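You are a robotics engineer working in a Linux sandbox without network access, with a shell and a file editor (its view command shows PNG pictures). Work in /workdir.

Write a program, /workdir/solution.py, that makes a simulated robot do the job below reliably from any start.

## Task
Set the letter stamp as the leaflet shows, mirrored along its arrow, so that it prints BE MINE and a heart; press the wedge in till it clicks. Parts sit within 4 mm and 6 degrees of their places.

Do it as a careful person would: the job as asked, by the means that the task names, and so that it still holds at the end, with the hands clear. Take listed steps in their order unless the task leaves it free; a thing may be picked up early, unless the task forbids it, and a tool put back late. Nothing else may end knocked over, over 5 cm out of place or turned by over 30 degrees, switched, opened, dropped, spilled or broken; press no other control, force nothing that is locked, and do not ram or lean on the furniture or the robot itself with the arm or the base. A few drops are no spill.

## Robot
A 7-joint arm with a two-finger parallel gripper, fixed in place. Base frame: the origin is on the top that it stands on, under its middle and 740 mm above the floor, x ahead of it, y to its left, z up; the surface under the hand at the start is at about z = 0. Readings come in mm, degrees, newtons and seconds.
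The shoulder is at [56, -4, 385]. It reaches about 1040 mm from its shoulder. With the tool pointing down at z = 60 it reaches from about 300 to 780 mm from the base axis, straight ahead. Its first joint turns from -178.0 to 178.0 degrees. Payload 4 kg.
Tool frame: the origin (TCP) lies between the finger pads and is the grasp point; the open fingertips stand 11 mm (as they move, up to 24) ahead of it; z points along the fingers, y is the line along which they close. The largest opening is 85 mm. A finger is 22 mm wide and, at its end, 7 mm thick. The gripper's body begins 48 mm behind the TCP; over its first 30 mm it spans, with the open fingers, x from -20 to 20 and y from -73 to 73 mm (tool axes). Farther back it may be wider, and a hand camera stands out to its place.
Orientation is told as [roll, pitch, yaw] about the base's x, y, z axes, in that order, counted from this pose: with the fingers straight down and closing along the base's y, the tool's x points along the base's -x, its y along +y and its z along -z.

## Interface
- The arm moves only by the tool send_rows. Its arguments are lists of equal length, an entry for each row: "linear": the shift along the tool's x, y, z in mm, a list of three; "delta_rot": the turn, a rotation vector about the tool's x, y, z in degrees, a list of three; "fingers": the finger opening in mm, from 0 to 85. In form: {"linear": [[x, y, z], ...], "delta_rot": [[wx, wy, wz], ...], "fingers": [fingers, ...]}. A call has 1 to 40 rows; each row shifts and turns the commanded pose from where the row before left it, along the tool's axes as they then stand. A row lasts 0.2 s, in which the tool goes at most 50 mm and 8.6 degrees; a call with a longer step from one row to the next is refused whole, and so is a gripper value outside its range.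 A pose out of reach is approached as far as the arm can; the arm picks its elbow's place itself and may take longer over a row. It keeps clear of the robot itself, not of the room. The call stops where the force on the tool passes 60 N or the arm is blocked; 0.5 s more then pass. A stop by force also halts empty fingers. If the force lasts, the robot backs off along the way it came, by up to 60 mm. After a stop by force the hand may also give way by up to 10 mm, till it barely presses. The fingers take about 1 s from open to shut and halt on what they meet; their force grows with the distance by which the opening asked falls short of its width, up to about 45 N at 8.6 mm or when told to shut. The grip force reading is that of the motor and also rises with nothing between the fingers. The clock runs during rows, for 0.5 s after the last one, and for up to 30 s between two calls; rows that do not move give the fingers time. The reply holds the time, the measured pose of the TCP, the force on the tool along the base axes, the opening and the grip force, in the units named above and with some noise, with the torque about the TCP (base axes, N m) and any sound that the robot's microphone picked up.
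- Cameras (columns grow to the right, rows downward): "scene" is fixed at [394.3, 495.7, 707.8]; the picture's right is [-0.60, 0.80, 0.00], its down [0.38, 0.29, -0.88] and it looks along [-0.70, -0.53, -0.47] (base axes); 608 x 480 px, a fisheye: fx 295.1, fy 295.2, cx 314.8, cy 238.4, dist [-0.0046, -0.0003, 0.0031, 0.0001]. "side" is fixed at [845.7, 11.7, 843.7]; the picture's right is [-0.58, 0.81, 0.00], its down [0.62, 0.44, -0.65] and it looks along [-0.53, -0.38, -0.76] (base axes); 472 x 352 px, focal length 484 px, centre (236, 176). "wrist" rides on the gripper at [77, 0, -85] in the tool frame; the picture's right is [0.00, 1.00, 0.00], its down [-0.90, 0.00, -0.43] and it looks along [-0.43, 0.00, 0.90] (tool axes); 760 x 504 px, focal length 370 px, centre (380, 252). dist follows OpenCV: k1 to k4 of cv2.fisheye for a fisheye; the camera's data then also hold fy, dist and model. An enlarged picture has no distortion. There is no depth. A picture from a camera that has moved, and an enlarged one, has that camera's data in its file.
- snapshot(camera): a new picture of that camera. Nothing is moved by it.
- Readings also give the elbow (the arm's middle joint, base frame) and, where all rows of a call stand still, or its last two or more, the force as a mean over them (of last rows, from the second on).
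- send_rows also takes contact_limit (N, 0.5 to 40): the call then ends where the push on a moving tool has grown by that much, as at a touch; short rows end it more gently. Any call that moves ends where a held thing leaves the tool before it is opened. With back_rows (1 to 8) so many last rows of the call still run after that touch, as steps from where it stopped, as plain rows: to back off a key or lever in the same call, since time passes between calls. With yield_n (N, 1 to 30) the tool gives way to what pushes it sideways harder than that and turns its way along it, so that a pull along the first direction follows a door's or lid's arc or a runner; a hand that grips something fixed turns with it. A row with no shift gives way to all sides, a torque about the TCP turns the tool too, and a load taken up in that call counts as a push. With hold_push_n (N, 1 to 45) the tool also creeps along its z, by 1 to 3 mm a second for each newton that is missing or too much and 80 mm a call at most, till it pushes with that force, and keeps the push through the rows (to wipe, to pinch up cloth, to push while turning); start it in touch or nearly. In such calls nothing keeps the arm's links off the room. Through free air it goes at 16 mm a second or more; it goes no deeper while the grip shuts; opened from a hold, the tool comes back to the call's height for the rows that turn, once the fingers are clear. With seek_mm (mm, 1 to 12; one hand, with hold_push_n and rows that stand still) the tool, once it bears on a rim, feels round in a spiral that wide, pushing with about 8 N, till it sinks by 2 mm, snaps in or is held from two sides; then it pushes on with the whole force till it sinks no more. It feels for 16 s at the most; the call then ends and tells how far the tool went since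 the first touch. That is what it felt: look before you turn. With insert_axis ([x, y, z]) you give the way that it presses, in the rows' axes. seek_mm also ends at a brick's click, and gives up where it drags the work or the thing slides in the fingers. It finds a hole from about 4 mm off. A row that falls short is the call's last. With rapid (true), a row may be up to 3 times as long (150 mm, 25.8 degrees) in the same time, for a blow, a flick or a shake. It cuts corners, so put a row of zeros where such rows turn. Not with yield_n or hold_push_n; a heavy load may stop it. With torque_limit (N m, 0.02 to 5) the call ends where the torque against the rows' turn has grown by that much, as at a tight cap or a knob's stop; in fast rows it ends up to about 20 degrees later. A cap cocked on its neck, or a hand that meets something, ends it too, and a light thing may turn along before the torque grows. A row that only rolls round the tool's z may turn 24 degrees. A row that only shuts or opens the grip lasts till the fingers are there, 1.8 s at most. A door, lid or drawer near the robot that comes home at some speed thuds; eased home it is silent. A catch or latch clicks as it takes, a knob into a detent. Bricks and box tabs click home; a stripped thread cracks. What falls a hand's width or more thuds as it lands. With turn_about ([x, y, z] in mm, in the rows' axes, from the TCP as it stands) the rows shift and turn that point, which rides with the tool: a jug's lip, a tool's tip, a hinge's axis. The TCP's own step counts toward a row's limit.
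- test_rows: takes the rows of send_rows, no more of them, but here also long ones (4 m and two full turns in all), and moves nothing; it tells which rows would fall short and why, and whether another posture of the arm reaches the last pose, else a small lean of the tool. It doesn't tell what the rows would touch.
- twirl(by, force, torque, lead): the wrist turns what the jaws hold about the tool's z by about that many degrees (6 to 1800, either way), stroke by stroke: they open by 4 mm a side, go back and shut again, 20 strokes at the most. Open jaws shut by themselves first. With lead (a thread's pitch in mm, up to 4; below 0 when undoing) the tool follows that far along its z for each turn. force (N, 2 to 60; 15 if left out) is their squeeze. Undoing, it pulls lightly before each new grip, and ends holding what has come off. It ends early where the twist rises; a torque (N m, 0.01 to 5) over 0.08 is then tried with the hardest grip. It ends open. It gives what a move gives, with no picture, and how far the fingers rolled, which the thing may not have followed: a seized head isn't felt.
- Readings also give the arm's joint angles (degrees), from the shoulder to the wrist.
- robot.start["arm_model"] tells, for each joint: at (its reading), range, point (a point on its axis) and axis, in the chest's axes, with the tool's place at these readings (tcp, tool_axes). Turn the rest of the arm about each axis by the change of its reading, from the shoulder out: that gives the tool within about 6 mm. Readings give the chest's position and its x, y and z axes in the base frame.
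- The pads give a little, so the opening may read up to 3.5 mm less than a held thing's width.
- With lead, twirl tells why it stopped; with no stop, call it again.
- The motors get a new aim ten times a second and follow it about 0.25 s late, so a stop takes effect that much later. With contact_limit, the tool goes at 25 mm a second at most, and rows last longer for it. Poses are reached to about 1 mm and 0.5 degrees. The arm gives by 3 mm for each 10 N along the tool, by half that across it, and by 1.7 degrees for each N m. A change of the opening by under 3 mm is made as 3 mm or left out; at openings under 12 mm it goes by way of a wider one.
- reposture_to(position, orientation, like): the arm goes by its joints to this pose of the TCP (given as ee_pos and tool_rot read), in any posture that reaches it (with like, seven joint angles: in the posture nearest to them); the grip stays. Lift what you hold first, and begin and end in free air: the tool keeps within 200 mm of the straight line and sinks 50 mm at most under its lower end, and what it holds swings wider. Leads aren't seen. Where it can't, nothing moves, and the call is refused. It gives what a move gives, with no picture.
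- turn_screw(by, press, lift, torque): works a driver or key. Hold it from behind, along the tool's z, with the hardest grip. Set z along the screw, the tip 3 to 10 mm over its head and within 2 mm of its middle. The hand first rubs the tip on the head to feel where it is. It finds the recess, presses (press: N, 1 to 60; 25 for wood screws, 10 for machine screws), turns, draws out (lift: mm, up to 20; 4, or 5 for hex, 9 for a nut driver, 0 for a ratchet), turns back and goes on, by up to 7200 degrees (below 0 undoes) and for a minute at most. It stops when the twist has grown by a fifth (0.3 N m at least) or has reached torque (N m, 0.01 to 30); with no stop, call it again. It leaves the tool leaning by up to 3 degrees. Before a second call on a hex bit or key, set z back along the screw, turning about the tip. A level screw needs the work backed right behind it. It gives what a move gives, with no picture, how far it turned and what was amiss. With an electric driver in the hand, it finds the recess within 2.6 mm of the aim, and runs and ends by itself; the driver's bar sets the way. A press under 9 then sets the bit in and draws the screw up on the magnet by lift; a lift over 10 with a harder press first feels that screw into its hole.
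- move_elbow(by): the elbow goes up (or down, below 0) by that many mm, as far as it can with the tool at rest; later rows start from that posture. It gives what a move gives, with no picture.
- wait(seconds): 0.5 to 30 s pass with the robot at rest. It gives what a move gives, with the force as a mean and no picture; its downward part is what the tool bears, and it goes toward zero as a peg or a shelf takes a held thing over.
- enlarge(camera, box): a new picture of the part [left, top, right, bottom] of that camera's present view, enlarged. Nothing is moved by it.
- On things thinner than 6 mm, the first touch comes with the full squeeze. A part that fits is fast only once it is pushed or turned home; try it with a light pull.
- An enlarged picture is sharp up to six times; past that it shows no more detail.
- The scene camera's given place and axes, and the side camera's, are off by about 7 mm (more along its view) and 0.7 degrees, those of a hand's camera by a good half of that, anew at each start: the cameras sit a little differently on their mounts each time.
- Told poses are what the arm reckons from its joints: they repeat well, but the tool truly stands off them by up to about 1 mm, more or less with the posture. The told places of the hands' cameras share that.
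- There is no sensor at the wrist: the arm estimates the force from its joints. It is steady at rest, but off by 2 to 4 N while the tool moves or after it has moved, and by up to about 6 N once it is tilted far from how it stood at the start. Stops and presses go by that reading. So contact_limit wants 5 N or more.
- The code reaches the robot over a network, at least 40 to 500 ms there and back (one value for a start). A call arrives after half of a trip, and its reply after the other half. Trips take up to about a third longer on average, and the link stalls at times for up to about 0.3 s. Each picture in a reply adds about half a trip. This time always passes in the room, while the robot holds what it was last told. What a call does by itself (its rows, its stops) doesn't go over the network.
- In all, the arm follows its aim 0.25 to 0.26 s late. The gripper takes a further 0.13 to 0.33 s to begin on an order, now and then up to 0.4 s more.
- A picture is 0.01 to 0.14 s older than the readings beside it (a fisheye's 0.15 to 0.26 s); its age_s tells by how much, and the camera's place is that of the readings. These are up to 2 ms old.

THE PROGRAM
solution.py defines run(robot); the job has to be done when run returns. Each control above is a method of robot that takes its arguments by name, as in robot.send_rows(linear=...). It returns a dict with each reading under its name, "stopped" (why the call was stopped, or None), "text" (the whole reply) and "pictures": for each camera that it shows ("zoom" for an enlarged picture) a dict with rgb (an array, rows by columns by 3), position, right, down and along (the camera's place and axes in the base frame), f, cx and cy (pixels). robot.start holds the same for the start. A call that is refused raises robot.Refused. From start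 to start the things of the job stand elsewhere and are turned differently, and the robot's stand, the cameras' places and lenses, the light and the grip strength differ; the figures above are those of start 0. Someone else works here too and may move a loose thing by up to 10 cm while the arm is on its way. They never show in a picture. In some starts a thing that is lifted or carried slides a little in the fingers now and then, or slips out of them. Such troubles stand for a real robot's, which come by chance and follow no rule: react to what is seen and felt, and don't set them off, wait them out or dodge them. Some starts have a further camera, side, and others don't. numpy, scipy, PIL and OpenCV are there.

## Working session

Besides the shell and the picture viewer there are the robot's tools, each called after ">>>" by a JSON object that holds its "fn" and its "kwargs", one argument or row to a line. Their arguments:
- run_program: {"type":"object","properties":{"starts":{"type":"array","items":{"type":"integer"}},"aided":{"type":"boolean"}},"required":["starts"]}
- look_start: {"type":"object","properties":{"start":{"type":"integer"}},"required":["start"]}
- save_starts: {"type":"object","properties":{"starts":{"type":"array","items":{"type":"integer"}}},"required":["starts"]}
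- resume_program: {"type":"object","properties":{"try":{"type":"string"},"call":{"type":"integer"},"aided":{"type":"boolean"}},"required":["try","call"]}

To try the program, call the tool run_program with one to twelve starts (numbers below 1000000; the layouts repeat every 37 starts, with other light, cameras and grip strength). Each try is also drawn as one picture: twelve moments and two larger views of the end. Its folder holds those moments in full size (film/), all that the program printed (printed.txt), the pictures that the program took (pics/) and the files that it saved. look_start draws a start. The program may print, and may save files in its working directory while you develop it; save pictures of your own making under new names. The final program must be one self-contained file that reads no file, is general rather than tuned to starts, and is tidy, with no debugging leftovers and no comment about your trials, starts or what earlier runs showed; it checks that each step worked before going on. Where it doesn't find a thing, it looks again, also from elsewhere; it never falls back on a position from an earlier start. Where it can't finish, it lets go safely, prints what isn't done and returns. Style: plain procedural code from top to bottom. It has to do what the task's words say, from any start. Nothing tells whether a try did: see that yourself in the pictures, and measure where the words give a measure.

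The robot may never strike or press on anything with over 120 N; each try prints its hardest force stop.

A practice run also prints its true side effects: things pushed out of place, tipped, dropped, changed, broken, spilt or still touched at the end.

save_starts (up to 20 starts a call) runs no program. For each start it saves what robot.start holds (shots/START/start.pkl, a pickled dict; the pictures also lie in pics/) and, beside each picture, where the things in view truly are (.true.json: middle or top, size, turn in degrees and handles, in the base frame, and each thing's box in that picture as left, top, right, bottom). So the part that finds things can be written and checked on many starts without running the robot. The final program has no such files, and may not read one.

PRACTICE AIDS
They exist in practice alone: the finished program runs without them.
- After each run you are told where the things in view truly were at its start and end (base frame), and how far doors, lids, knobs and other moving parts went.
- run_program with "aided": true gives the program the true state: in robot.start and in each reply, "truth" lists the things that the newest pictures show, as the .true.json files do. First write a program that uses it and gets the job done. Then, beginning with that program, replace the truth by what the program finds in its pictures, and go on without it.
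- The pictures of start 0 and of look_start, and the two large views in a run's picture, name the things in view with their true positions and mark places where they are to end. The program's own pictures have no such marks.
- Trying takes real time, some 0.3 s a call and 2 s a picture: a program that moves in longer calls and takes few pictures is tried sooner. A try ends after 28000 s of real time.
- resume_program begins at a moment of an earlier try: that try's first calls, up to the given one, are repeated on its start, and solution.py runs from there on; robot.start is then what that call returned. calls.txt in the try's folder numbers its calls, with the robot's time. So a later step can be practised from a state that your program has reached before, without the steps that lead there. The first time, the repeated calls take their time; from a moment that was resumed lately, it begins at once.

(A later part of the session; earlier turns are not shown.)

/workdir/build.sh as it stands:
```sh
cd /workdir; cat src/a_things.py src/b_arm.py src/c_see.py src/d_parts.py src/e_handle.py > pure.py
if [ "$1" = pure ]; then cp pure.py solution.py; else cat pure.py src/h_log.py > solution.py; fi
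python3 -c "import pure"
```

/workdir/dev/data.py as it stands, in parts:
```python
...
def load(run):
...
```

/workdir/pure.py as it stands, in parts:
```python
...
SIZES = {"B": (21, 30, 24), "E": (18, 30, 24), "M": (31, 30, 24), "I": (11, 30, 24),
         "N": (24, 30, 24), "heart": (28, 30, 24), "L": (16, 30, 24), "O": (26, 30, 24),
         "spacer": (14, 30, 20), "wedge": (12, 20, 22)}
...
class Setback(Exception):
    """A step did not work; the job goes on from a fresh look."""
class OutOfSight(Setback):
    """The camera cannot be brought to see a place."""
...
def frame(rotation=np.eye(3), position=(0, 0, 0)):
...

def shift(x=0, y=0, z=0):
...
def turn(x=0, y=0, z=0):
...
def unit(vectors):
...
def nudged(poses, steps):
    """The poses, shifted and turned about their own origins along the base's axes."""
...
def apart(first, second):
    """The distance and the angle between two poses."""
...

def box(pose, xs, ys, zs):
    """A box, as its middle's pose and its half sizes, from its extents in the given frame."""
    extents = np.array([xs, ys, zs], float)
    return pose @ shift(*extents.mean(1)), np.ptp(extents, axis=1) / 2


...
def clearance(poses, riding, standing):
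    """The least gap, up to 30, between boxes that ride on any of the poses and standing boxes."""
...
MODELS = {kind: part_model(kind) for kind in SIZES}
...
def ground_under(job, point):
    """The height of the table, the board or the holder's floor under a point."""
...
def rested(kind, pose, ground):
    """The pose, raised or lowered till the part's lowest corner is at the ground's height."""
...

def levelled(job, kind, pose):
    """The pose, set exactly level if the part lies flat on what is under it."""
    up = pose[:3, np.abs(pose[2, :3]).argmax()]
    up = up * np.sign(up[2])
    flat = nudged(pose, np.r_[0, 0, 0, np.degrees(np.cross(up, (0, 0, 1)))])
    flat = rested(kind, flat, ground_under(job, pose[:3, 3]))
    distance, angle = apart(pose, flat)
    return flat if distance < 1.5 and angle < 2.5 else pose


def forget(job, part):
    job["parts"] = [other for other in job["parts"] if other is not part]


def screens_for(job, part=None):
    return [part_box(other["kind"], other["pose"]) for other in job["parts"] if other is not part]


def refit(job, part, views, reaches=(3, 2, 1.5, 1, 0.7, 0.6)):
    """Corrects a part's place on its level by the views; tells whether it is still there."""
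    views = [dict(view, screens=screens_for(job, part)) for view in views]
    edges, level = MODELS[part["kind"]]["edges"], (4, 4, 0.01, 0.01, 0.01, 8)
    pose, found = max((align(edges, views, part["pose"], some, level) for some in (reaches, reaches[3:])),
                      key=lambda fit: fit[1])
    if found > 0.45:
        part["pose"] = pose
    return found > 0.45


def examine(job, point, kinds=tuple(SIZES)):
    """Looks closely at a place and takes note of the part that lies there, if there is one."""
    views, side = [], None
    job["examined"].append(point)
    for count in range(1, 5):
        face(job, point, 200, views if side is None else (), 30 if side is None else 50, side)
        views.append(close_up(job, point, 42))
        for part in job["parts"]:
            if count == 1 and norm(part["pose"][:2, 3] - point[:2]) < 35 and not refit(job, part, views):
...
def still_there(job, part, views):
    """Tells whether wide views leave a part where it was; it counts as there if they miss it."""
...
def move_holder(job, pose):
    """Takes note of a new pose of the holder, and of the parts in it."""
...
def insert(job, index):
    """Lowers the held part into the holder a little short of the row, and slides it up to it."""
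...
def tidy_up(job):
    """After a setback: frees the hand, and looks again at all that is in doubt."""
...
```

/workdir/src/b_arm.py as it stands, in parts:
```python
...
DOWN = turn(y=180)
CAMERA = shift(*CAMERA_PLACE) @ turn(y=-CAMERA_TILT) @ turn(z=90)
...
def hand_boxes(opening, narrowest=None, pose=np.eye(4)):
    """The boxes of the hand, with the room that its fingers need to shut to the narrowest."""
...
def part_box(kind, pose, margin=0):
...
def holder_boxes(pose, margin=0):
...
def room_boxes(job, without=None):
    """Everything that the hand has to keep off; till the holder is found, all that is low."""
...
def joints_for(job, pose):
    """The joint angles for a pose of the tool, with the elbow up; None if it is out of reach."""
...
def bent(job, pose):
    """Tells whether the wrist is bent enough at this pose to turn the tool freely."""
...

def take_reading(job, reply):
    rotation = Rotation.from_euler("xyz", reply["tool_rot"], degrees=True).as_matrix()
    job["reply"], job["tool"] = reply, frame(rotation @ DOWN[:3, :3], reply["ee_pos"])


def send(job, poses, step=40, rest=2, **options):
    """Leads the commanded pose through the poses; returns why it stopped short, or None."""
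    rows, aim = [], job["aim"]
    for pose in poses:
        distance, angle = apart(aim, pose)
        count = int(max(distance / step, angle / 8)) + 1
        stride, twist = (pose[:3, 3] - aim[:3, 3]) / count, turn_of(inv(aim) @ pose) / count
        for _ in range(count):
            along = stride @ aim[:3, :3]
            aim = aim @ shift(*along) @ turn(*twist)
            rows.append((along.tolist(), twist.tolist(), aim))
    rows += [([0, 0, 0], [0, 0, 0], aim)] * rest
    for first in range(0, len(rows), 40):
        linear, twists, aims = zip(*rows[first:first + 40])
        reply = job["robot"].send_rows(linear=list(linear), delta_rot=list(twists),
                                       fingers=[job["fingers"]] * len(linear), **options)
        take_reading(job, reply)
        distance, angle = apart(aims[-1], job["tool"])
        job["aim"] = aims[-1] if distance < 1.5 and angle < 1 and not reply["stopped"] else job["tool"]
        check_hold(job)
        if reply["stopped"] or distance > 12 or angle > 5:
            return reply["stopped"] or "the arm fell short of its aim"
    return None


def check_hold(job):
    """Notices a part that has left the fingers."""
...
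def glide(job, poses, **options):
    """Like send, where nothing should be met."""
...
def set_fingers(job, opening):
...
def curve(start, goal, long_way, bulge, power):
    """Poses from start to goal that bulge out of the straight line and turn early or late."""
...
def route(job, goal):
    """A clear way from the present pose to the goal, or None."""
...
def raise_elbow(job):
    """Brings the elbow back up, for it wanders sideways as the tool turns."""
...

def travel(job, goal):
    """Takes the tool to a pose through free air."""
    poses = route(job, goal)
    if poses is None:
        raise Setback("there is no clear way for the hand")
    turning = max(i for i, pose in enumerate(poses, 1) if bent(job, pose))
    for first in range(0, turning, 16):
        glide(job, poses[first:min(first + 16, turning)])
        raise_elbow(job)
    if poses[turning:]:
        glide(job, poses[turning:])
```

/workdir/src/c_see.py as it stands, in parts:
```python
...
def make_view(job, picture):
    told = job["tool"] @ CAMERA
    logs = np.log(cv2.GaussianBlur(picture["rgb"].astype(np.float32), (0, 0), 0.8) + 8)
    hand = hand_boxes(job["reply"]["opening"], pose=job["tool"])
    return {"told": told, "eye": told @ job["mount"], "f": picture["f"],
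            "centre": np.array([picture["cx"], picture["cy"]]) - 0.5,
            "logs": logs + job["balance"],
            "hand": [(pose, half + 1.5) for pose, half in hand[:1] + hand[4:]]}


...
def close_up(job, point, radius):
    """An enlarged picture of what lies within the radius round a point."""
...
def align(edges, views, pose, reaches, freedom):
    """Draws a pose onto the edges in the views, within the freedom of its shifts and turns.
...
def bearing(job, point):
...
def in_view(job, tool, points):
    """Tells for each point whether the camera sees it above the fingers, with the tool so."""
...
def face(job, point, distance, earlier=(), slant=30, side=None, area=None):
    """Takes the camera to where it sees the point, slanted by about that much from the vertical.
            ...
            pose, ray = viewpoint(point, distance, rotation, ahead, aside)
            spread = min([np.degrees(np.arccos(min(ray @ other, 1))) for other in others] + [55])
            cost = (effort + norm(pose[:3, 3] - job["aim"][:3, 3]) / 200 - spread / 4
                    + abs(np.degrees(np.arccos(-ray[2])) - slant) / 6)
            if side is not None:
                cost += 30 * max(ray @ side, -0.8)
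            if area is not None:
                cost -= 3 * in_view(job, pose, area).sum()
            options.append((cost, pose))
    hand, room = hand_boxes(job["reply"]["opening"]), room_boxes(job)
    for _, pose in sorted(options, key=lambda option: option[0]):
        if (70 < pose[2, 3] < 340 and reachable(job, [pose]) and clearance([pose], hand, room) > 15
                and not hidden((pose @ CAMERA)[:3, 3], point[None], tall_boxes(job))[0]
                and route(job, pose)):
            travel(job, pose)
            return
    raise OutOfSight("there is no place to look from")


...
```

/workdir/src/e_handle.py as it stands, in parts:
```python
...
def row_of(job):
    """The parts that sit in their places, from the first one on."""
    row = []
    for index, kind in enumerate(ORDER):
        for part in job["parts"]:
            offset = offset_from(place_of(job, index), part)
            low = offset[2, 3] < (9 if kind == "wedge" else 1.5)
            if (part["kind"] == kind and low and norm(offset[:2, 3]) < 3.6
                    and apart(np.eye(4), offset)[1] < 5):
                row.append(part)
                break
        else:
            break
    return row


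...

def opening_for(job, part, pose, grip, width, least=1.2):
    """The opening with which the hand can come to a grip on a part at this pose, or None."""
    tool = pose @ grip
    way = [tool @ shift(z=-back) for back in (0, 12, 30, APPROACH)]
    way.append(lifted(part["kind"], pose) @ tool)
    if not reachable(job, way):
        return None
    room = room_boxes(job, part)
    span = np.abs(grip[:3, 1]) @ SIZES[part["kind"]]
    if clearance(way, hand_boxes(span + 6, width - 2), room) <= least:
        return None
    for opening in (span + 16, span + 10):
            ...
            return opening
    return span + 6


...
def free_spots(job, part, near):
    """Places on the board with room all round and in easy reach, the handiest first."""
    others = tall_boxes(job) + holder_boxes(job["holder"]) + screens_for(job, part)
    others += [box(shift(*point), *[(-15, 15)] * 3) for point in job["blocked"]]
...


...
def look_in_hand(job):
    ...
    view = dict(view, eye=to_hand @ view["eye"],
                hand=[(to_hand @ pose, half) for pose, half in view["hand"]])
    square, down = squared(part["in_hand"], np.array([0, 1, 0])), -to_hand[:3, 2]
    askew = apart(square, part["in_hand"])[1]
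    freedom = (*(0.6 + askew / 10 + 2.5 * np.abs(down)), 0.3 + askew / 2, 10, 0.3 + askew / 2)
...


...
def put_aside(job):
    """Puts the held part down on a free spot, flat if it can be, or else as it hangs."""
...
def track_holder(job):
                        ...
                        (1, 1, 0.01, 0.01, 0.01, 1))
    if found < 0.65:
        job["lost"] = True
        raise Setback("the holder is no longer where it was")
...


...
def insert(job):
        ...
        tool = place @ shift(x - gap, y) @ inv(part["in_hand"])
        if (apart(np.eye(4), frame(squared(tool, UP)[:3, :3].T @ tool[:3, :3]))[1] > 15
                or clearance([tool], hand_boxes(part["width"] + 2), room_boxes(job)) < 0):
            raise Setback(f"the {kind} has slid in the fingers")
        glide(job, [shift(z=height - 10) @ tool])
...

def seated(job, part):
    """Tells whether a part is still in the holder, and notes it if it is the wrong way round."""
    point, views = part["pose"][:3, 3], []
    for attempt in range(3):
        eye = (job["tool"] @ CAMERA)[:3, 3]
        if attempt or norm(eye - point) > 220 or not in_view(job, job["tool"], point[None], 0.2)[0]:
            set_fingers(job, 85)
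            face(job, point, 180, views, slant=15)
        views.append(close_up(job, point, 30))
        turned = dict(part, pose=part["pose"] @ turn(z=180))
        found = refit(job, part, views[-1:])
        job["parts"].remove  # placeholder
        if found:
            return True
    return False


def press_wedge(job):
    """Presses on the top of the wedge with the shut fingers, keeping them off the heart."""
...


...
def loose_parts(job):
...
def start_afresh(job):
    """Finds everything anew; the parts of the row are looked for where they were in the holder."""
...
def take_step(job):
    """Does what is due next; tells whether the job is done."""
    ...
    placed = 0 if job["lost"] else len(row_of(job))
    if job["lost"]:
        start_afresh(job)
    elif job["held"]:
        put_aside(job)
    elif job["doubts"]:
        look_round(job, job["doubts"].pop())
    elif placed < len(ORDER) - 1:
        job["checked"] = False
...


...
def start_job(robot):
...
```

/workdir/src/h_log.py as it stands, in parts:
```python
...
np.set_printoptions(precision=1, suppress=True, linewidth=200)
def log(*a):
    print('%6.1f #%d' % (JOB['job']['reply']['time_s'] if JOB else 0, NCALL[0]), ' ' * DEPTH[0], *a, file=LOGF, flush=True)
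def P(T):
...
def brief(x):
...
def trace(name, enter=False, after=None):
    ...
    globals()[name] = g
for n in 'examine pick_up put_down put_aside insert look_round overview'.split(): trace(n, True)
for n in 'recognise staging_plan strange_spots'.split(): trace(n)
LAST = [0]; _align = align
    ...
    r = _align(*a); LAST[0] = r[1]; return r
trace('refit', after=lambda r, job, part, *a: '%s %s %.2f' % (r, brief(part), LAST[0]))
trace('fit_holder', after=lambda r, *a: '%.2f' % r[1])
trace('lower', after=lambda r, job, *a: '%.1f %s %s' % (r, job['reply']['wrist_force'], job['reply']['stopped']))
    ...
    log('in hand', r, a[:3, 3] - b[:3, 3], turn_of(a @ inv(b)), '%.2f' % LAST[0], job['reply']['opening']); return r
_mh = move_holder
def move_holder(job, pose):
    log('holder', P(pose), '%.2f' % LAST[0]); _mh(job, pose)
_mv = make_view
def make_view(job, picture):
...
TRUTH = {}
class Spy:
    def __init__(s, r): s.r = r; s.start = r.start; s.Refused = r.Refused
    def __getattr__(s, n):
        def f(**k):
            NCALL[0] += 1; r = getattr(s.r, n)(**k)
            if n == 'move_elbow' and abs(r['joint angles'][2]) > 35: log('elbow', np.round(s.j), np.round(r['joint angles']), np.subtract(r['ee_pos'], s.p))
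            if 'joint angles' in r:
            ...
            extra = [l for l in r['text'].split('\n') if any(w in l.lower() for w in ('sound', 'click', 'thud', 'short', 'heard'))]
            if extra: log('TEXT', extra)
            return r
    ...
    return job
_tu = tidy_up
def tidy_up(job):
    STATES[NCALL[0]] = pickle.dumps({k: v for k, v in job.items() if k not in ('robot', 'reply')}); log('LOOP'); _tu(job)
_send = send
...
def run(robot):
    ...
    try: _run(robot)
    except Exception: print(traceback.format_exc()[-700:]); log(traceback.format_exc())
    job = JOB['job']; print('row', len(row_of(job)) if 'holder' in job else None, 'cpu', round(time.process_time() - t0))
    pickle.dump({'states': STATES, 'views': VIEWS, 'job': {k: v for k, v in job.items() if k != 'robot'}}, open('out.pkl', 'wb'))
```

```bash
cd /workdir && python3 - <<'E'
def sub(p,pairs):
    s=open(p).read()
    for a,b in pairs:
        if isinstance(a,tuple): a=s[s.index(a[0]):s.index(a[1],s.index(a[0]))] if a[1] else s[s.index(a[0]):]
        assert a in s,(p,a)
        s=s.replace(a,b)
    open(p,'w').write(s)
import inspect
open('dev/sub.py','w').write('''def sub(p,pairs):
    p='/workdir/src/'+p;s=open(p).read()
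    for a,b in pairs:
        if isinstance(a,tuple): a=s[s.index(a[0]):s.index(a[1],s.index(a[0]))] if a[1] else s[s.index(a[0]):]
        assert a in s,(p,a)
        s=s.replace(a,b)
    open(p,'w').write(s)
''')
sub('src/e_handle.py',[
(("def seated(","def press_wedge"),'''def seated(job, part):
    """Tells whether a part is still in the holder, and notes it if it is the wrong way round."""
    point, views = part["pose"][:3, 3], []
    for _ in range(3):
        eye = (job["tool"] @ CAMERA)[:3, 3]
        if views or norm(eye - point) > 220 or not in_view(job, job["tool"], point[None])[0]:
            set_fingers(job, 85)
            face(job, point, 180, views, slant=15)
        views.append(close_up(job, point, 30))
        right, wrong = (fit_level(job, part, views[-1:], part["pose"] @ turn(z=spin)) for spin in (0, 180))
        pose, found = wrong if wrong[1] > right[1] + 0.07 else right
        if found > 0.5:
            part["pose"] = pose
            return True
    return False


'''),
('''        if (apart(np.eye(4), frame(squared(tool, UP)[:3, :3].T @ tool[:3, :3]))[1] > 15
                or clearance([tool], hand_boxes(part["width"] + 2), room_boxes(job)) < 0):
''','''        if tool[2, 2] > -0.96 or clearance([tool], hand_boxes(part["width"] + 2), room_boxes(job)) < -1:
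'''),
('''    span = np.abs(grip[:3, 1]) @ SIZES[part["kind"]]
''','''    span = span_of(part["kind"], grip)
'''),
('''def opening_for(''','''def span_of(kind, grip):
    """How wide a part is along the line between the fingers."""
    return np.abs(grip[:3, 1]) @ SIZES[kind]


def opening_for('''),
('''                hand=[(to_hand @ pose, half) for pose, half in view["hand"]])
    square, down = squared(part["in_hand"], np.array([0, 1, 0])), -to_hand[:3, 2]
''','''                hand=[(to_hand @ pose, half) for pose, half in view["hand"][:-1]])
    square = shift(y=-part["in_hand"][1, 3]) @ squared(part["in_hand"], np.array([0, 1, 0]))
    down = -to_hand[:3, 2]
'''),
("found < 0.65:\n        job","found < 0.7:\n        job"),
('''holder_boxes(job["holder"]) + screens_for(job, part)''','''holder_boxes(job["holder"], 90 * job["lost"]) + screens_for(job, part)'''),
('''    if job["lost"]:
        start_afresh(job)
    elif job["held"]:
        put_aside(job)
''','''    if job["held"]:
        put_aside(job)
    elif job["lost"]:
        start_afresh(job)
'''),
])
sub('src/d_parts.py',[
(("def levelled","def forget"),'''def levelled(job, kind, pose):
    """The pose, set exactly level if the part lies flat on what is under it."""
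    flat = rested(kind, squared(pose, UP), ground_under(job, pose[:3, 3]))
    distance, angle = apart(pose, flat)
    return flat if distance < 1.5 and angle < 2.5 else pose


'''),
('''def screens_for''','''def doubt(job, part):
    """Drops a part from the list, and notes that its place needs a new look."""
    forget(job, part)
    job["doubts"].append(part["pose"][:3, 3])


def screens_for'''),
(("def refit","def examine"),'''def fit_level(job, part, views, guess):
    """A part's pose on the level of the guess, and the share of its edges that were found."""
    views = [dict(view, screens=screens_for(job, part)) for view in views]
    edges, level = MODELS[part["kind"]]["edges"], (4, 4, 0.01, 0.01, 0.01, 8)
    reaches = (3, 2, 1.5, 1, 0.7, 0.6)
    return max((align(edges, views, guess, some, level) for some in (reaches, reaches[3:])),
               key=lambda fit: fit[1])


def refit(job, part, views):
    """Corrects a part's pose by the views; tells whether it is still there."""
    pose, found = fit_level(job, part, views, part["pose"])
    if found > 0.45:
        part["pose"] = pose
    return found > 0.45


'''),
('''    for part in job["parts"]:
        if not still_there(job, part, views):''','''    for part in loose_parts(job):
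        if not still_there(job, part, views):'''),
('''        for part in job["parts"]:
            if count == 1 and''','''        for part in loose_parts(job):
            if count == 1 and'''),
])
sub('src/c_see.py',[
('''    hand = hand_boxes(job["reply"]["opening"], pose=job["tool"])
''','''    hand = hand_boxes(job["reply"]["opening"], pose=job["tool"])
    if job["held"]:
        hand.append(part_box(job["held"]["kind"], job["tool"] @ job["held"]["in_hand"], 2))
'''),
("options.append((cost, pose))","options.append((cost + 2 * whim(job), pose))"),
('''    raise OutOfSight("there is no place to look from")''','''    job["stuck"] = True
    raise OutOfSight("there is no place to look from")'''),
])
sub('src/a_things.py',[
('''def box(pose, xs''','''def squared(pose, direction):
    """The pose, turned about its origin till its nearest axis lies along the direction."""
    cosines = direction @ pose[:3, :3]
    nearest = np.abs(cosines).argmax()
    across = np.cross(pose[:3, nearest] * np.sign(cosines[nearest]), direction)
    return nudged(pose, np.r_[0, 0, 0, unit(across) * np.degrees(np.arcsin(norm(across)))])


def box(pose, xs'''),
("GREEN = ","UP = np.array([0, 0, 1])\nGREEN = "),
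])
sub('src/b_arm.py',[
('''def take_reading(job, reply):
''','''def whim(job):
    """Chance that is mixed into choices after setbacks, so that a new try is not the same."""
    return job["random"].normal() * 0.5 * min(job["setbacks"], 3)


def take_reading(job, reply):
    job["clicked"] |= any(sound in str(reply.get("heard")) for sound in ("snap", "click"))
'''),
(("def travel(",None),'''def travel(job, goal):
    """Takes the tool to a pose through free air."""
    job["stuck"], poses = True, route(job, goal)
    if poses is None:
        raise Setback("there is no clear way for the hand")
    job["stuck"] = False
    turning = max(i for i, pose in enumerate(poses, 1) if bent(job, pose))
    for first in range(0, turning, 11):
        glide(job, poses[first:min(first + 11, turning)], rest=0)
        raise_elbow(job)
    glide(job, poses[turning:])


def mend_posture(job):
    """Brings the arm back to its usual posture, high over the table, if it is stuck or twisted."""
    twist = job["reply"]["joint angles"][4]
    twisted = bent(job, job["aim"]) and abs(twist - joints_for(job, job["aim"])[4]) > 110
    if not job["stuck"] and not twisted:
        return
    swing = bearing(job, job.get("board", job["aim"])[:3, 3])
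    home = shift(*job["shoulder"][:2]) @ turn(z=swing) @ shift(440, 0, 310) @ turn(y=-20) @ turn(z=180) @ DOWN
    send(job, [shift(z=max(0, 220 - job["aim"][2, 3])) @ job["aim"]], step=20)
    send(job, [frame(job["aim"][:3, :3], home[:3, 3])], step=20)
    angles = Rotation.from_matrix((home @ DOWN)[:3, :3]).as_euler("xyz", degrees=True)
    job["stuck"] = False
    take_reading(job, job["robot"].reposture_to(position=home[:3, 3].tolist(), orientation=angles.tolist(),
                                                like=joints_for(job, home).tolist()))
    job["aim"] = job["tool"]
    check_hold(job)
'''),
('''            return reply["stopped"] or "the arm fell short of its aim"''','''            job["stuck"] = not reply["stopped"]
            return reply["stopped"] or "the arm fell short of its aim"'''),
])
sub('src/h_log.py',[
("_tu = tidy_up\ndef tidy_up(job):","_tu = take_step\ndef take_step(job):"),
("log('LOOP'); _tu(job)","log('LOOP'); return _tu(job)"),
("log('TEXT', extra)","log('TEXT', extra, r.get('heard'))"),
("insert look_round","insert press_wedge start_afresh look_round"),
("trace('fit_holder'","trace('fit_level', after=lambda r, job, part, *a: '%s %s %.2f' % (part['kind'], P(r[0]), r[1]))\ntrace('fit_holder'"),
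("trace('refit', after=lambda r, job, part, *a: '%s %s %.2f' % (r, brief(part), LAST[0]))\n",""),
("            if n == 'move_elbow' and","            if n == 'reposture_to': log('REPOSTURE', np.round(s.j), np.round(r['joint angles']))\n            if n == 'move_elbow' and"),
("_mh = move_holder\ndef move_holder(job, pose):\n    log('holder', P(pose), '%.2f' % LAST[0]); _mh(job, pose)\n","trace('track_holder', after=lambda *a: '%.2f' % LAST[0])\n"),
("    except Exception: print(","    except Exception: print("),
("class Spy:","_print = print\ndef print(*a):\n    log('PRINT', *a); _print(*a)\nclass Spy:"),
("len(row_of(job)) if 'holder' in job else None, 'cpu'","len(row_of(job)) if 'holder' in job else None, 'cpu'"),
])
E
sh build.sh && cat pure.py - > solution.py <<'E'


def run(robot):
    np.set_printoptions(precision=0, suppress=True, linewidth=200)
    job = start_job(robot)
    def go(x, y, z, spin, tx=0, ty=0):
        p = np.array([x, y, z])
        goal = shift(*p) @ turn(z=bearing(job, p)) @ turn(tx, ty, 0) @ turn(z=spin) @ DOWN
        st = send(job, curve(job["aim"], goal, 0, np.zeros(3), 1))
    def show(): print(np.array(job["reply"]["joint angles"]), job["tool"][:3, 3], job["reply"]["time_s"])
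    go(480, 0, 200, 90); go(480, 0, 70, 180); go(400, -50, 70, 180); go(280, -97, 70, 180); go(280, -97, 70, 90); go(280, -97, 70, 25); go(400, -50, 70, 25); go(500, 50, 90, 25); go(500, 50, 90, 180)
    show(); raise_elbow(job); show()
    mend_posture(job); show()
    job["stuck"] = True; mend_posture(job); show(); print(job["reply"]["text"][-300:])
E
```

```text
(no output)
```

>>> {"fn": "run_program", "kwargs": {
  "starts": [8],
  "aided": true
}}

```text
start 8: the program ran to its end; ended at 50 s after 16 calls; force stops 0; side effects: none; picture: runs/017_start8/film.png
truly, at the start (base frame, mm): letter b block middle [511.0, 237.0, 20.0], turned 28.0 degrees; letter e block middle [430.0, 76.0, 20.0], turned -68.0 degrees; dark spacer block middle [350.0, -179.0, 18.0], turned 130.0 degrees; letter m block middle [553.0, -76.0, 20.0], turned 67.0 degrees; letter i block middle [751.0, 311.0, 17.0], turned -37.0 degrees; letter n block middle [527.0, 297.0, 12.0], turned -106.0 degrees; letter e block middle [599.0, 27.0, 20.0], turned 143.0 degrees; heart block middle [264.0, -96.0, 20.0], turned 133.0 degrees; yellow wedge middle [495.0, 165.0, 14.0], turned -164.0 degrees; letter stamp leaflet middle [689.0, -139.0, 133.0], turned -135.0 degrees; stamp holder middle [528.0, 68.0, 17.0], turned -135.0 degrees; letter l block middle [288.0, -37.0, 20.0], turned -123.0 degrees; green project board middle [529.0, 69.0, 4.0], turned -135.0 degrees
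truly, at the end (base frame, mm): letter b block middle [511.0, 237.0, 20.0], turned 28.0 degrees; letter e block middle [430.0, 76.0, 20.0], turned -68.0 degrees; dark spacer block middle [350.0, -179.0, 18.0], turned 130.0 degrees; letter m block middle [553.0, -76.0, 20.0], turned 67.0 degrees; letter i block middle [751.0, 311.0, 17.0], turned -37.0 degrees; letter n block middle [527.0, 297.0, 12.0], turned -106.0 degrees; letter e block middle [599.0, 27.0, 20.0], turned 143.0 degrees; heart block middle [264.0, -96.0, 20.0], turned 133.0 degrees; yellow wedge middle [495.0, 165.0, 14.0], turned -164.0 degrees; stamp holder middle [528.0, 68.0, 17.0], turned -135.0 degrees; green project board middle [529.0, 69.0, 4.0], turned -135.0 degrees; letter stamp leaflet middle [689.0, -139.0, 133.0], turned -135.0 degrees; letter l block middle [288.0, -37.0, 20.0], turned -123.0 degrees; letter o block middle [716.0, 115.0, 20.0], turned -145.0 degrees
[ -33.   75.  -74.  106. -100.  -71.  117.] [500.  50.  90.] 29.2
[  -5.   47.  -18.  107. -153.  -30.  156.] [500.  50.  90.] 32.2
[  7.  12.   1. 117.  -1.  31.   1.] [496.  50. 310.] 47.1
[  7.  12.   1. 116.  -1.  31.   1.] [498.  50. 310.] 50.2

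tool_rot: [-0.1, 20.1, -173.8]
wrist_force: [0.2, 1.5, 0.6]
torque: [-0.2, 0.15, -0.12]
opening: 85.2
finger_force: 0.1
joint angles: [7.2, 12.1, 1.1, 116.4, -0.7, 31.4, 0.6]
elbow: [148.0, 5.9, 796.0]
chest position: [0.0, 0.1, 384.7]
chest axes: [[1.0, 0.0, 0.0], [0.0, 1.0, 0.0], [0.0, 0.0, 1.0]]
```

```bash
cd /workdir && sh build.sh && cat > dev/sum.py <<'E'
import sys,glob,re,pickle
for d in sorted(glob.glob('runs/%s_*'%sys.argv[1])):
    L=open(d+'/log.txt').read().split('\n')
    print('==',d[5:],'picks',sum('> pick_up' in l for l in L),'stages',sum('> put_down' in l for l in L),'exam',sum('> examine' in l for l in L))
    for l in L:
        show=any(k in l for k in ('PRINT Set','REPOSTURE','SHORT','press_wedge','PRINT Not','Error'))
        if 'TEXT' in l and "['heard: snap']" not in l: show=True
        if 'POSTURE' in l and abs(float(l.split('[')[1].split()[2].strip('.]')))>65: show=True
        m=re.search(r'in hand (\w+) \[(.*?)\] \[(.*?)\] (\S+)',l)
        if m:
            a,b=[max(abs(float(x)) for x in m.group(i).split()) for i in (2,3)]
            if m.group(1)=='False' or a>2 or b>5 or float(m.group(4))<.6: show=True
        m=re.search(r' lower (\S+)',l)
        if m and float(m.group(1))>2.5: show=True
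        if show: print(l[:150])
E
```

```text
(no output)
```

>>> {"fn": "run_program", "kwargs": {
  "starts": [22,3,20,23],
  "aided": true
}}

```text
start 22: the program crashed; ended at 0 s after 0 calls; force stops 0; side effects: none; picture: runs/018_start22/film.png
truly, at the start (base frame, mm): letter b block middle [357.0, 121.0, 20.0], turned -42.0 degrees; letter e block middle [298.0, -4.0, 20.0], turned -23.0 degrees; dark spacer block middle [267.0, -197.0, 18.0], turned 46.0 degrees; letter m block middle [460.0, -98.0, 20.0], turned -157.0 degrees; letter i block middle [571.0, 327.0, 20.0], turned -1.0 degrees; letter n block middle [688.0, 210.0, 20.0], turned 170.0 degrees; letter e block middle [537.0, 52.0, 20.0], turned -97.0 degrees; heart block middle [337.0, -277.0, 12.0], turned 138.0 degrees; yellow wedge middle [372.0, 202.0, 6.0], turned 137.0 degrees; stamp holder middle [422.0, 33.0, 17.0], turned -135.0 degrees; green project board middle [423.0, 34.0, 4.0], turned -135.0 degrees; letter o block middle [610.0, 80.0, 20.0], turned -145.0 degrees
truly, at the end (base frame, mm): letter b block middle [357.0, 121.0, 20.0], turned -42.0 degrees; letter e block middle [298.0, -4.0, 20.0], turned -23.0 degrees; dark spacer block middle [267.0, -197.0, 18.0], turned 46.0 degrees; letter m block middle [460.0, -98.0, 20.0], turned -157.0 degrees; letter i block middle [571.0, 327.0, 20.0], turned -1.0 degrees; letter n block middle [688.0, 210.0, 20.0], turned 170.0 degrees; letter e block middle [537.0, 52.0, 20.0], turned -97.0 degrees; heart block middle [337.0, -277.0, 12.0], turned 138.0 degrees; yellow wedge middle [372.0, 202.0, 6.0], turned 137.0 degrees; stamp holder middle [422.0, 33.0, 17.0], turned -135.0 degrees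; green project board middle [423.0, 34.0, 4.0], turned -135.0 degrees; letter o block middle [610.0, 80.0, 20.0], turned -145.0 degrees
Traceback (most recent call last):
  File "solution.py", line 1799, in run
    try: _run(robot)
         ~~~~^^^^^^^
  File "solution.py", line 1695, in run
    done = take_step(job)
  File "solution.py", line 1790, in take_step
    STATES[NCALL[0]] = pickle.dumps({k: v for k, v in job.items() if k not in ('robot', 'reply')}); log('LOOP'); return _tu(job)
                                                                                                    ~~~^^^^^^^^
  File "solution.py", line 1716, in log
    print('%6.1f #%d' % (JOB['job']['reply']['time_s'] if JOB else 0, NCALL[0]), ' ' * DEPTH[0], *a, file=LOGF, flush=True)
    ~~~~~^^^^^^^^^^^^^^^^^^^^^^^^^^^^^^^^^^^^^^^^^^^^^^^^^^^^^^^^^^^^^^^^^^^^^^^^^^^^^^^^^^^^^^^^^^^^^^^^^^^^^^^^^^^^^^^^^^
TypeError: print() got an unexpected keyword argument 'file'

During handling of the above exception, another exception occurred:

Traceback (most recent call last):
  File "solution.py", line 1800, in run
    except Exception: print(traceback.format_exc()[-700:]); log(traceback.format_exc())
                      ~~~~~^^^^^^^^^^^^^^^^^^^^^^^^^^^^^^^
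  File "solution.py", line 1763, in print
    log('PRINT', *a); _print(*a)
    ~~~^^^^^^^^^^^^^
  File "solution.py", line 1716, in log
    print('%6.1f #%d' % (JOB['job']['reply']['time_s'] if JOB else 0, NCALL[0]), ' ' * DEPTH[0], *a, file=LOGF, flush=True)
    ~~~~~^^^^^^^^^^^^^^^^^^^^^^^^^^^^^^^^^^^^^^^^^^^^^^^^^^^^^^^^^^^^^^^^^^^^^^^^^^^^^^^^^^^^^^^^^^^^^^^^^^^^^^^^^^^^^^^^^^
TypeError: print() got an unexpected keyword argument 'file'

start 3: the program crashed; ended at 0 s after 0 calls; force stops 0; side effects: none; picture: runs/018_start3/film.png
truly, at the start (base frame, mm): letter b block middle [865.0, 166.0, 11.0], turned -56.0 degrees; letter e block middle [431.0, 211.0, 9.0], turned -118.0 degrees; dark spacer block middle [381.0, -151.0, 18.0], turned 133.0 degrees; letter m block middle [605.0, -33.0, 20.0], turned -118.0 degrees; letter i block middle [587.0, 297.0, 20.0], turned 145.0 degrees; letter n block middle [774.0, 312.0, 20.0], turned 149.0 degrees; letter e block middle [686.0, 245.0, 20.0], turned 152.0 degrees; heart block middle [285.0, -50.0, 20.0], turned 142.0 degrees; yellow wedge middle [473.0, 236.0, 6.0], turned 53.0 degrees; stamp holder middle [563.0, 103.0, 17.0], turned -135.0 degrees; green project board middle [564.0, 105.0, 4.0], turned -135.0 degrees; letter l block middle [324.0, -1.0, 20.0], turned -123.0 degrees; letter o block middle [752.0, 150.0, 20.0], turned -145.0 degrees; letter stamp leaflet middle [760.0, -70.0, 133.0], turned -135.0 degrees
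truly, at the end (base frame, mm): letter b block middle [865.0, 166.0, 11.0], turned -56.0 degrees; letter e block middle [431.0, 211.0, 9.0], turned -118.0 degrees; dark spacer block middle [381.0, -151.0, 18.0], turned 133.0 degrees; letter m block middle [605.0, -33.0, 20.0], turned -118.0 degrees; letter i block middle [587.0, 297.0, 20.0], turned 145.0 degrees; letter n block middle [774.0, 312.0, 20.0], turned 149.0 degrees; letter e block middle [686.0, 245.0, 20.0], turned 152.0 degrees; heart block middle [285.0, -50.0, 20.0], turned 142.0 degrees; yellow wedge middle [473.0, 236.0, 6.0], turned 53.0 degrees; stamp holder middle [563.0, 103.0, 17.0], turned -135.0 degrees; green project board middle [564.0, 105.0, 4.0], turned -135.0 degrees; letter l block middle [324.0, -1.0, 20.0], turned -123.0 degrees; letter o block middle [752.0, 150.0, 20.0], turned -145.0 degrees; letter stamp leaflet middle [760.0, -70.0, 133.0], turned -135.0 degrees
Traceback (most recent call last):
  File "solution.py", line 1799, in run
    try: _run(robot)
         ~~~~^^^^^^^
  File "solution.py", line 1695, in run
    done = take_step(job)
  File "solution.py", line 1790, in take_step
    STATES[NCALL[0]] = pickle.dumps({k: v for k, v in job.items() if k not in ('robot', 'reply')}); log('LOOP'); return _tu(job)
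                                                                                                    ~~~^^^^^^^^
  File "solution.py", line 1716, in log
    print('%6.1f #%d' % (JOB['job']['reply']['time_s'] if JOB else 0, NCALL[0]), ' ' * DEPTH[0], *a, file=LOGF, flush=True)
    ~~~~~^^^^^^^^^^^^^^^^^^^^^^^^^^^^^^^^^^^^^^^^^^^^^^^^^^^^^^^^^^^^^^^^^^^^^^^^^^^^^^^^^^^^^^^^^^^^^^^^^^^^^^^^^^^^^^^^^^
TypeError: print() got an unexpected keyword argument 'file'

During handling of the above exception, another exception occurred:

Traceback (most recent call last):
  File "solution.py", line 1800, in run
    except Exception: print(traceback.format_exc()[-700:]); log(traceback.format_exc())
                      ~~~~~^^^^^^^^^^^^^^^^^^^^^^^^^^^^^^^
  File "solution.py", line 1763, in print
    log('PRINT', *a); _print(*a)
    ~~~^^^^^^^^^^^^^
  File "solution.py", line 1716, in log
    print('%6.1f #%d' % (JOB['job']['reply']['time_s'] if JOB else 0, NCALL[0]), ' ' * DEPTH[0], *a, file=LOGF, flush=True)
    ~~~~~^^^^^^^^^^^^^^^^^^^^^^^^^^^^^^^^^^^^^^^^^^^^^^^^^^^^^^^^^^^^^^^^^^^^^^^^^^^^^^^^^^^^^^^^^^^^^^^^^^^^^^^^^^^^^^^^^^
TypeError: print() got an unexpected keyword argument 'file'

start 20: the program crashed; ended at 0 s after 0 calls; force stops 0; side effects: none; picture: runs/018_start20/film.png
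truly, at the start (base frame, mm): letter b block middle [631.0, 377.0, 12.0], turned -131.0 degrees; letter e block middle [429.0, 250.0, 17.0], turned 51.0 degrees; dark spacer block middle [359.0, 85.0, 18.0], turned -70.0 degrees; letter m block middle [395.0, -173.0, 20.0], turned 49.0 degrees; letter i block middle [693.0, 240.0, 20.0], turned 25.0 degrees; letter n block middle [670.0, 185.0, 20.0], turned 58.0 degrees; letter e block middle [590.0, 96.0, 20.0], turned 134.0 degrees; heart block middle [177.0, -71.0, 20.0], turned -97.0 degrees; yellow wedge middle [723.0, 196.0, 14.0], turned 69.0 degrees; stamp holder middle [457.0, 68.0, 17.0], turned -135.0 degrees; green project board middle [458.0, 69.0, 4.0], turned -135.0 degrees; letter o block middle [646.0, 115.0, 20.0], turned -145.0 degrees
truly, at the end (base frame, mm): letter b block middle [631.0, 377.0, 12.0], turned -131.0 degrees; letter e block middle [429.0, 250.0, 17.0], turned 51.0 degrees; dark spacer block middle [359.0, 85.0, 18.0], turned -70.0 degrees; letter m block middle [395.0, -173.0, 20.0], turned 49.0 degrees; letter i block middle [693.0, 240.0, 20.0], turned 25.0 degrees; letter n block middle [670.0, 185.0, 20.0], turned 58.0 degrees; letter e block middle [590.0, 96.0, 20.0], turned 134.0 degrees; heart block middle [177.0, -71.0, 20.0], turned -97.0 degrees; yellow wedge middle [723.0, 196.0, 14.0], turned 69.0 degrees; stamp holder middle [457.0, 68.0, 17.0], turned -135.0 degrees; green project board middle [458.0, 69.0, 4.0], turned -135.0 degrees; letter o block middle [646.0, 115.0, 20.0], turned -145.0 degrees
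Traceback (most recent call last):
  File "solution.py", line 1799, in run
    try: _run(robot)
         ~~~~^^^^^^^
  File "solution.py", line 1695, in run
    done = take_step(job)
  File "solution.py", line 1790, in take_step
    STATES[NCALL[0]] = pickle.dumps({k: v for k, v in job.items() if k not in ('robot', 'reply')}); log('LOOP'); return _tu(job)
                                                                                                    ~~~^^^^^^^^
  File "solution.py", line 1716, in log
    print('%6.1f #%d' % (JOB['job']['reply']['time_s'] if JOB else 0, NCALL[0]), ' ' * DEPTH[0], *a, file=LOGF, flush=True)
    ~~~~~^^^^^^^^^^^^^^^^^^^^^^^^^^^^^^^^^^^^^^^^^^^^^^^^^^^^^^^^^^^^^^^^^^^^^^^^^^^^^^^^^^^^^^^^^^^^^^^^^^^^^^^^^^^^^^^^^^
TypeError: print() got an unexpected keyword argument 'file'

During handling of the above exception, another exception occurred:

Traceback (most recent call last):
  File "solution.py", line 1800, in run
    except Exception: print(traceback.format_exc()[-700:]); log(traceback.format_exc())
                      ~~~~~^^^^^^^^^^^^^^^^^^^^^^^^^^^^^^^
  File "solution.py", line 1763, in print
    log('PRINT', *a); _print(*a)
    ~~~^^^^^^^^^^^^^
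  File "solution.py", line 1716, in log
    print('%6.1f #%d' % (JOB['job']['reply']['time_s'] if JOB else 0, NCALL[0]), ' ' * DEPTH[0], *a, file=LOGF, flush=True)
    ~~~~~^^^^^^^^^^^^^^^^^^^^^^^^^^^^^^^^^^^^^^^^^^^^^^^^^^^^^^^^^^^^^^^^^^^^^^^^^^^^^^^^^^^^^^^^^^^^^^^^^^^^^^^^^^^^^^^^^^
TypeError: print() got an unexpected keyword argument 'file'

start 23: the program crashed; ended at 0 s after 0 calls; force stops 0; side effects: none; picture: runs/018_start23/film.png
truly, at the start (base frame, mm): letter b block middle [242.0, 756.0, 16.0], turned 168.0 degrees; letter e block middle [278.0, 188.0, 20.0], turned 87.0 degrees; dark spacer block middle [345.0, 181.0, 18.0], turned -28.0 degrees; letter m block middle [450.0, 360.0, 20.0], turned 101.0 degrees; letter i block middle [170.0, 481.0, 6.0], turned 164.0 degrees; letter n block middle [224.0, 684.0, 20.0], turned 154.0 degrees; letter e block middle [434.0, 484.0, 20.0], turned 22.0 degrees; heart block middle [197.0, 271.0, 20.0], turned 45.0 degrees; yellow wedge middle [165.0, 667.0, 6.0], turned 110.0 degrees; letter l block middle [230.0, 178.0, 20.0], turned -78.0 degrees; letter stamp leaflet middle [588.0, 387.0, 133.0], turned -90.0 degrees; stamp holder middle [325.0, 421.0, 17.0], turned -90.0 degrees; green project board middle [325.0, 423.0, 4.0], turned -90.0 degrees
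truly, at the end (base frame, mm): letter b block middle [242.0, 756.0, 16.0], turned 168.0 degrees; letter e block middle [278.0, 188.0, 20.0], turned 87.0 degrees; dark spacer block middle [345.0, 181.0, 18.0], turned -28.0 degrees; letter m block middle [450.0, 360.0, 20.0], turned 101.0 degrees; letter i block middle [170.0, 481.0, 6.0], turned 164.0 degrees; letter n block middle [224.0, 684.0, 20.0], turned 154.0 degrees; letter e block middle [434.0, 484.0, 20.0], turned 22.0 degrees; heart block middle [197.0, 271.0, 20.0], turned 45.0 degrees; yellow wedge middle [165.0, 667.0, 6.0], turned 110.0 degrees; letter l block middle [230.0, 178.0, 20.0], turned -78.0 degrees; letter stamp leaflet middle [588.0, 387.0, 133.0], turned -90.0 degrees; stamp holder middle [325.0, 421.0, 17.0], turned -90.0 degrees; green project board middle [325.0, 423.0, 4.0], turned -90.0 degrees
Traceback (most recent call last):
  File "solution.py", line 1799, in run
    try: _run(robot)
         ~~~~^^^^^^^
  File "solution.py", line 1695, in run
    done = take_step(job)
  File "solution.py", line 1790, in take_step
    STATES[NCALL[0]] = pickle.dumps({k: v for k, v in job.items() if k not in ('robot', 'reply')}); log('LOOP'); return _tu(job)
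                                                                                                    ~~~^^^^^^^^
  File "solution.py", line 1716, in log
    print('%6.1f #%d' % (JOB['job']['reply']['time_s'] if JOB else 0, NCALL[0]), ' ' * DEPTH[0], *a, file=LOGF, flush=True)
    ~~~~~^^^^^^^^^^^^^^^^^^^^^^^^^^^^^^^^^^^^^^^^^^^^^^^^^^^^^^^^^^^^^^^^^^^^^^^^^^^^^^^^^^^^^^^^^^^^^^^^^^^^^^^^^^^^^^^^^^
TypeError: print() got an unexpected keyword argument 'file'

During handling of the above exception, another exception occurred:

Traceback (most recent call last):
  File "solution.py", line 1800, in run
    except Exception: print(traceback.format_exc()[-700:]); log(traceback.format_exc())
                      ~~~~~^^^^^^^^^^^^^^^^^^^^^^^^^^^^^^^
  File "solution.py", line 1763, in print
    log('PRINT', *a); _print(*a)
    ~~~^^^^^^^^^^^^^
  File "solution.py", line 1716, in log
    print('%6.1f #%d' % (JOB['job']['reply']['time_s'] if JOB else 0, NCALL[0]), ' ' * DEPTH[0], *a, file=LOGF, flush=True)
    ~~~~~^^^^^^^^^^^^^^^^^^^^^^^^^^^^^^^^^^^^^^^^^^^^^^^^^^^^^^^^^^^^^^^^^^^^^^^^^^^^^^^^^^^^^^^^^^^^^^^^^^^^^^^^^^^^^^^^^^
TypeError: print() got an unexpected keyword argument 'file'
```

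```bash
cd /workdir && python3 dev/sum.py 018
```

```text
== 018_start20 picks 0 stages 0 exam 0
== 018_start22 picks 0 stages 0 exam 0
== 018_start23 picks 0 stages 0 exam 0
== 018_start3 picks 0 stages 0 exam 0
```

```bash
cd /workdir && python3 - <<'E'
import sys;sys.path.insert(0,'dev')
from sub import sub
sub('h_log.py',[("def log(*a):\n    print(","_print = print\ndef log(*a):\n    _print("),("_print = print\ndef print(","def print("),("traceback.format_exc()[-700:]","traceback.format_exc()[-300:]")])
E
cat > dev/smoke.py <<'E'
import runpy,pickle,os,numpy as np,sys
os.chdir('/tmp')
st=pickle.load(open('/workdir/shots/0/start.pkl','rb'))
class Stop(BaseException):pass
class R:
    start=st;n=0
    class Refused(Exception):pass
    def __getattr__(s,name):
        def f(**k):
            s.n+=1
            if s.n>6: raise Stop
            return dict(st,stopped=None,text='')
        return f
try: runpy.run_path('/workdir/solution.py')['run'](R())
except Stop: print('smoke ok')
E
sh build.sh; python3 dev/smoke.py; python3 -m pyflakes pure.py 2>&1 | head
```

```text
Setback: the arm fell short of its aim
smoke ok
python3.13: No module named pyflakes
```

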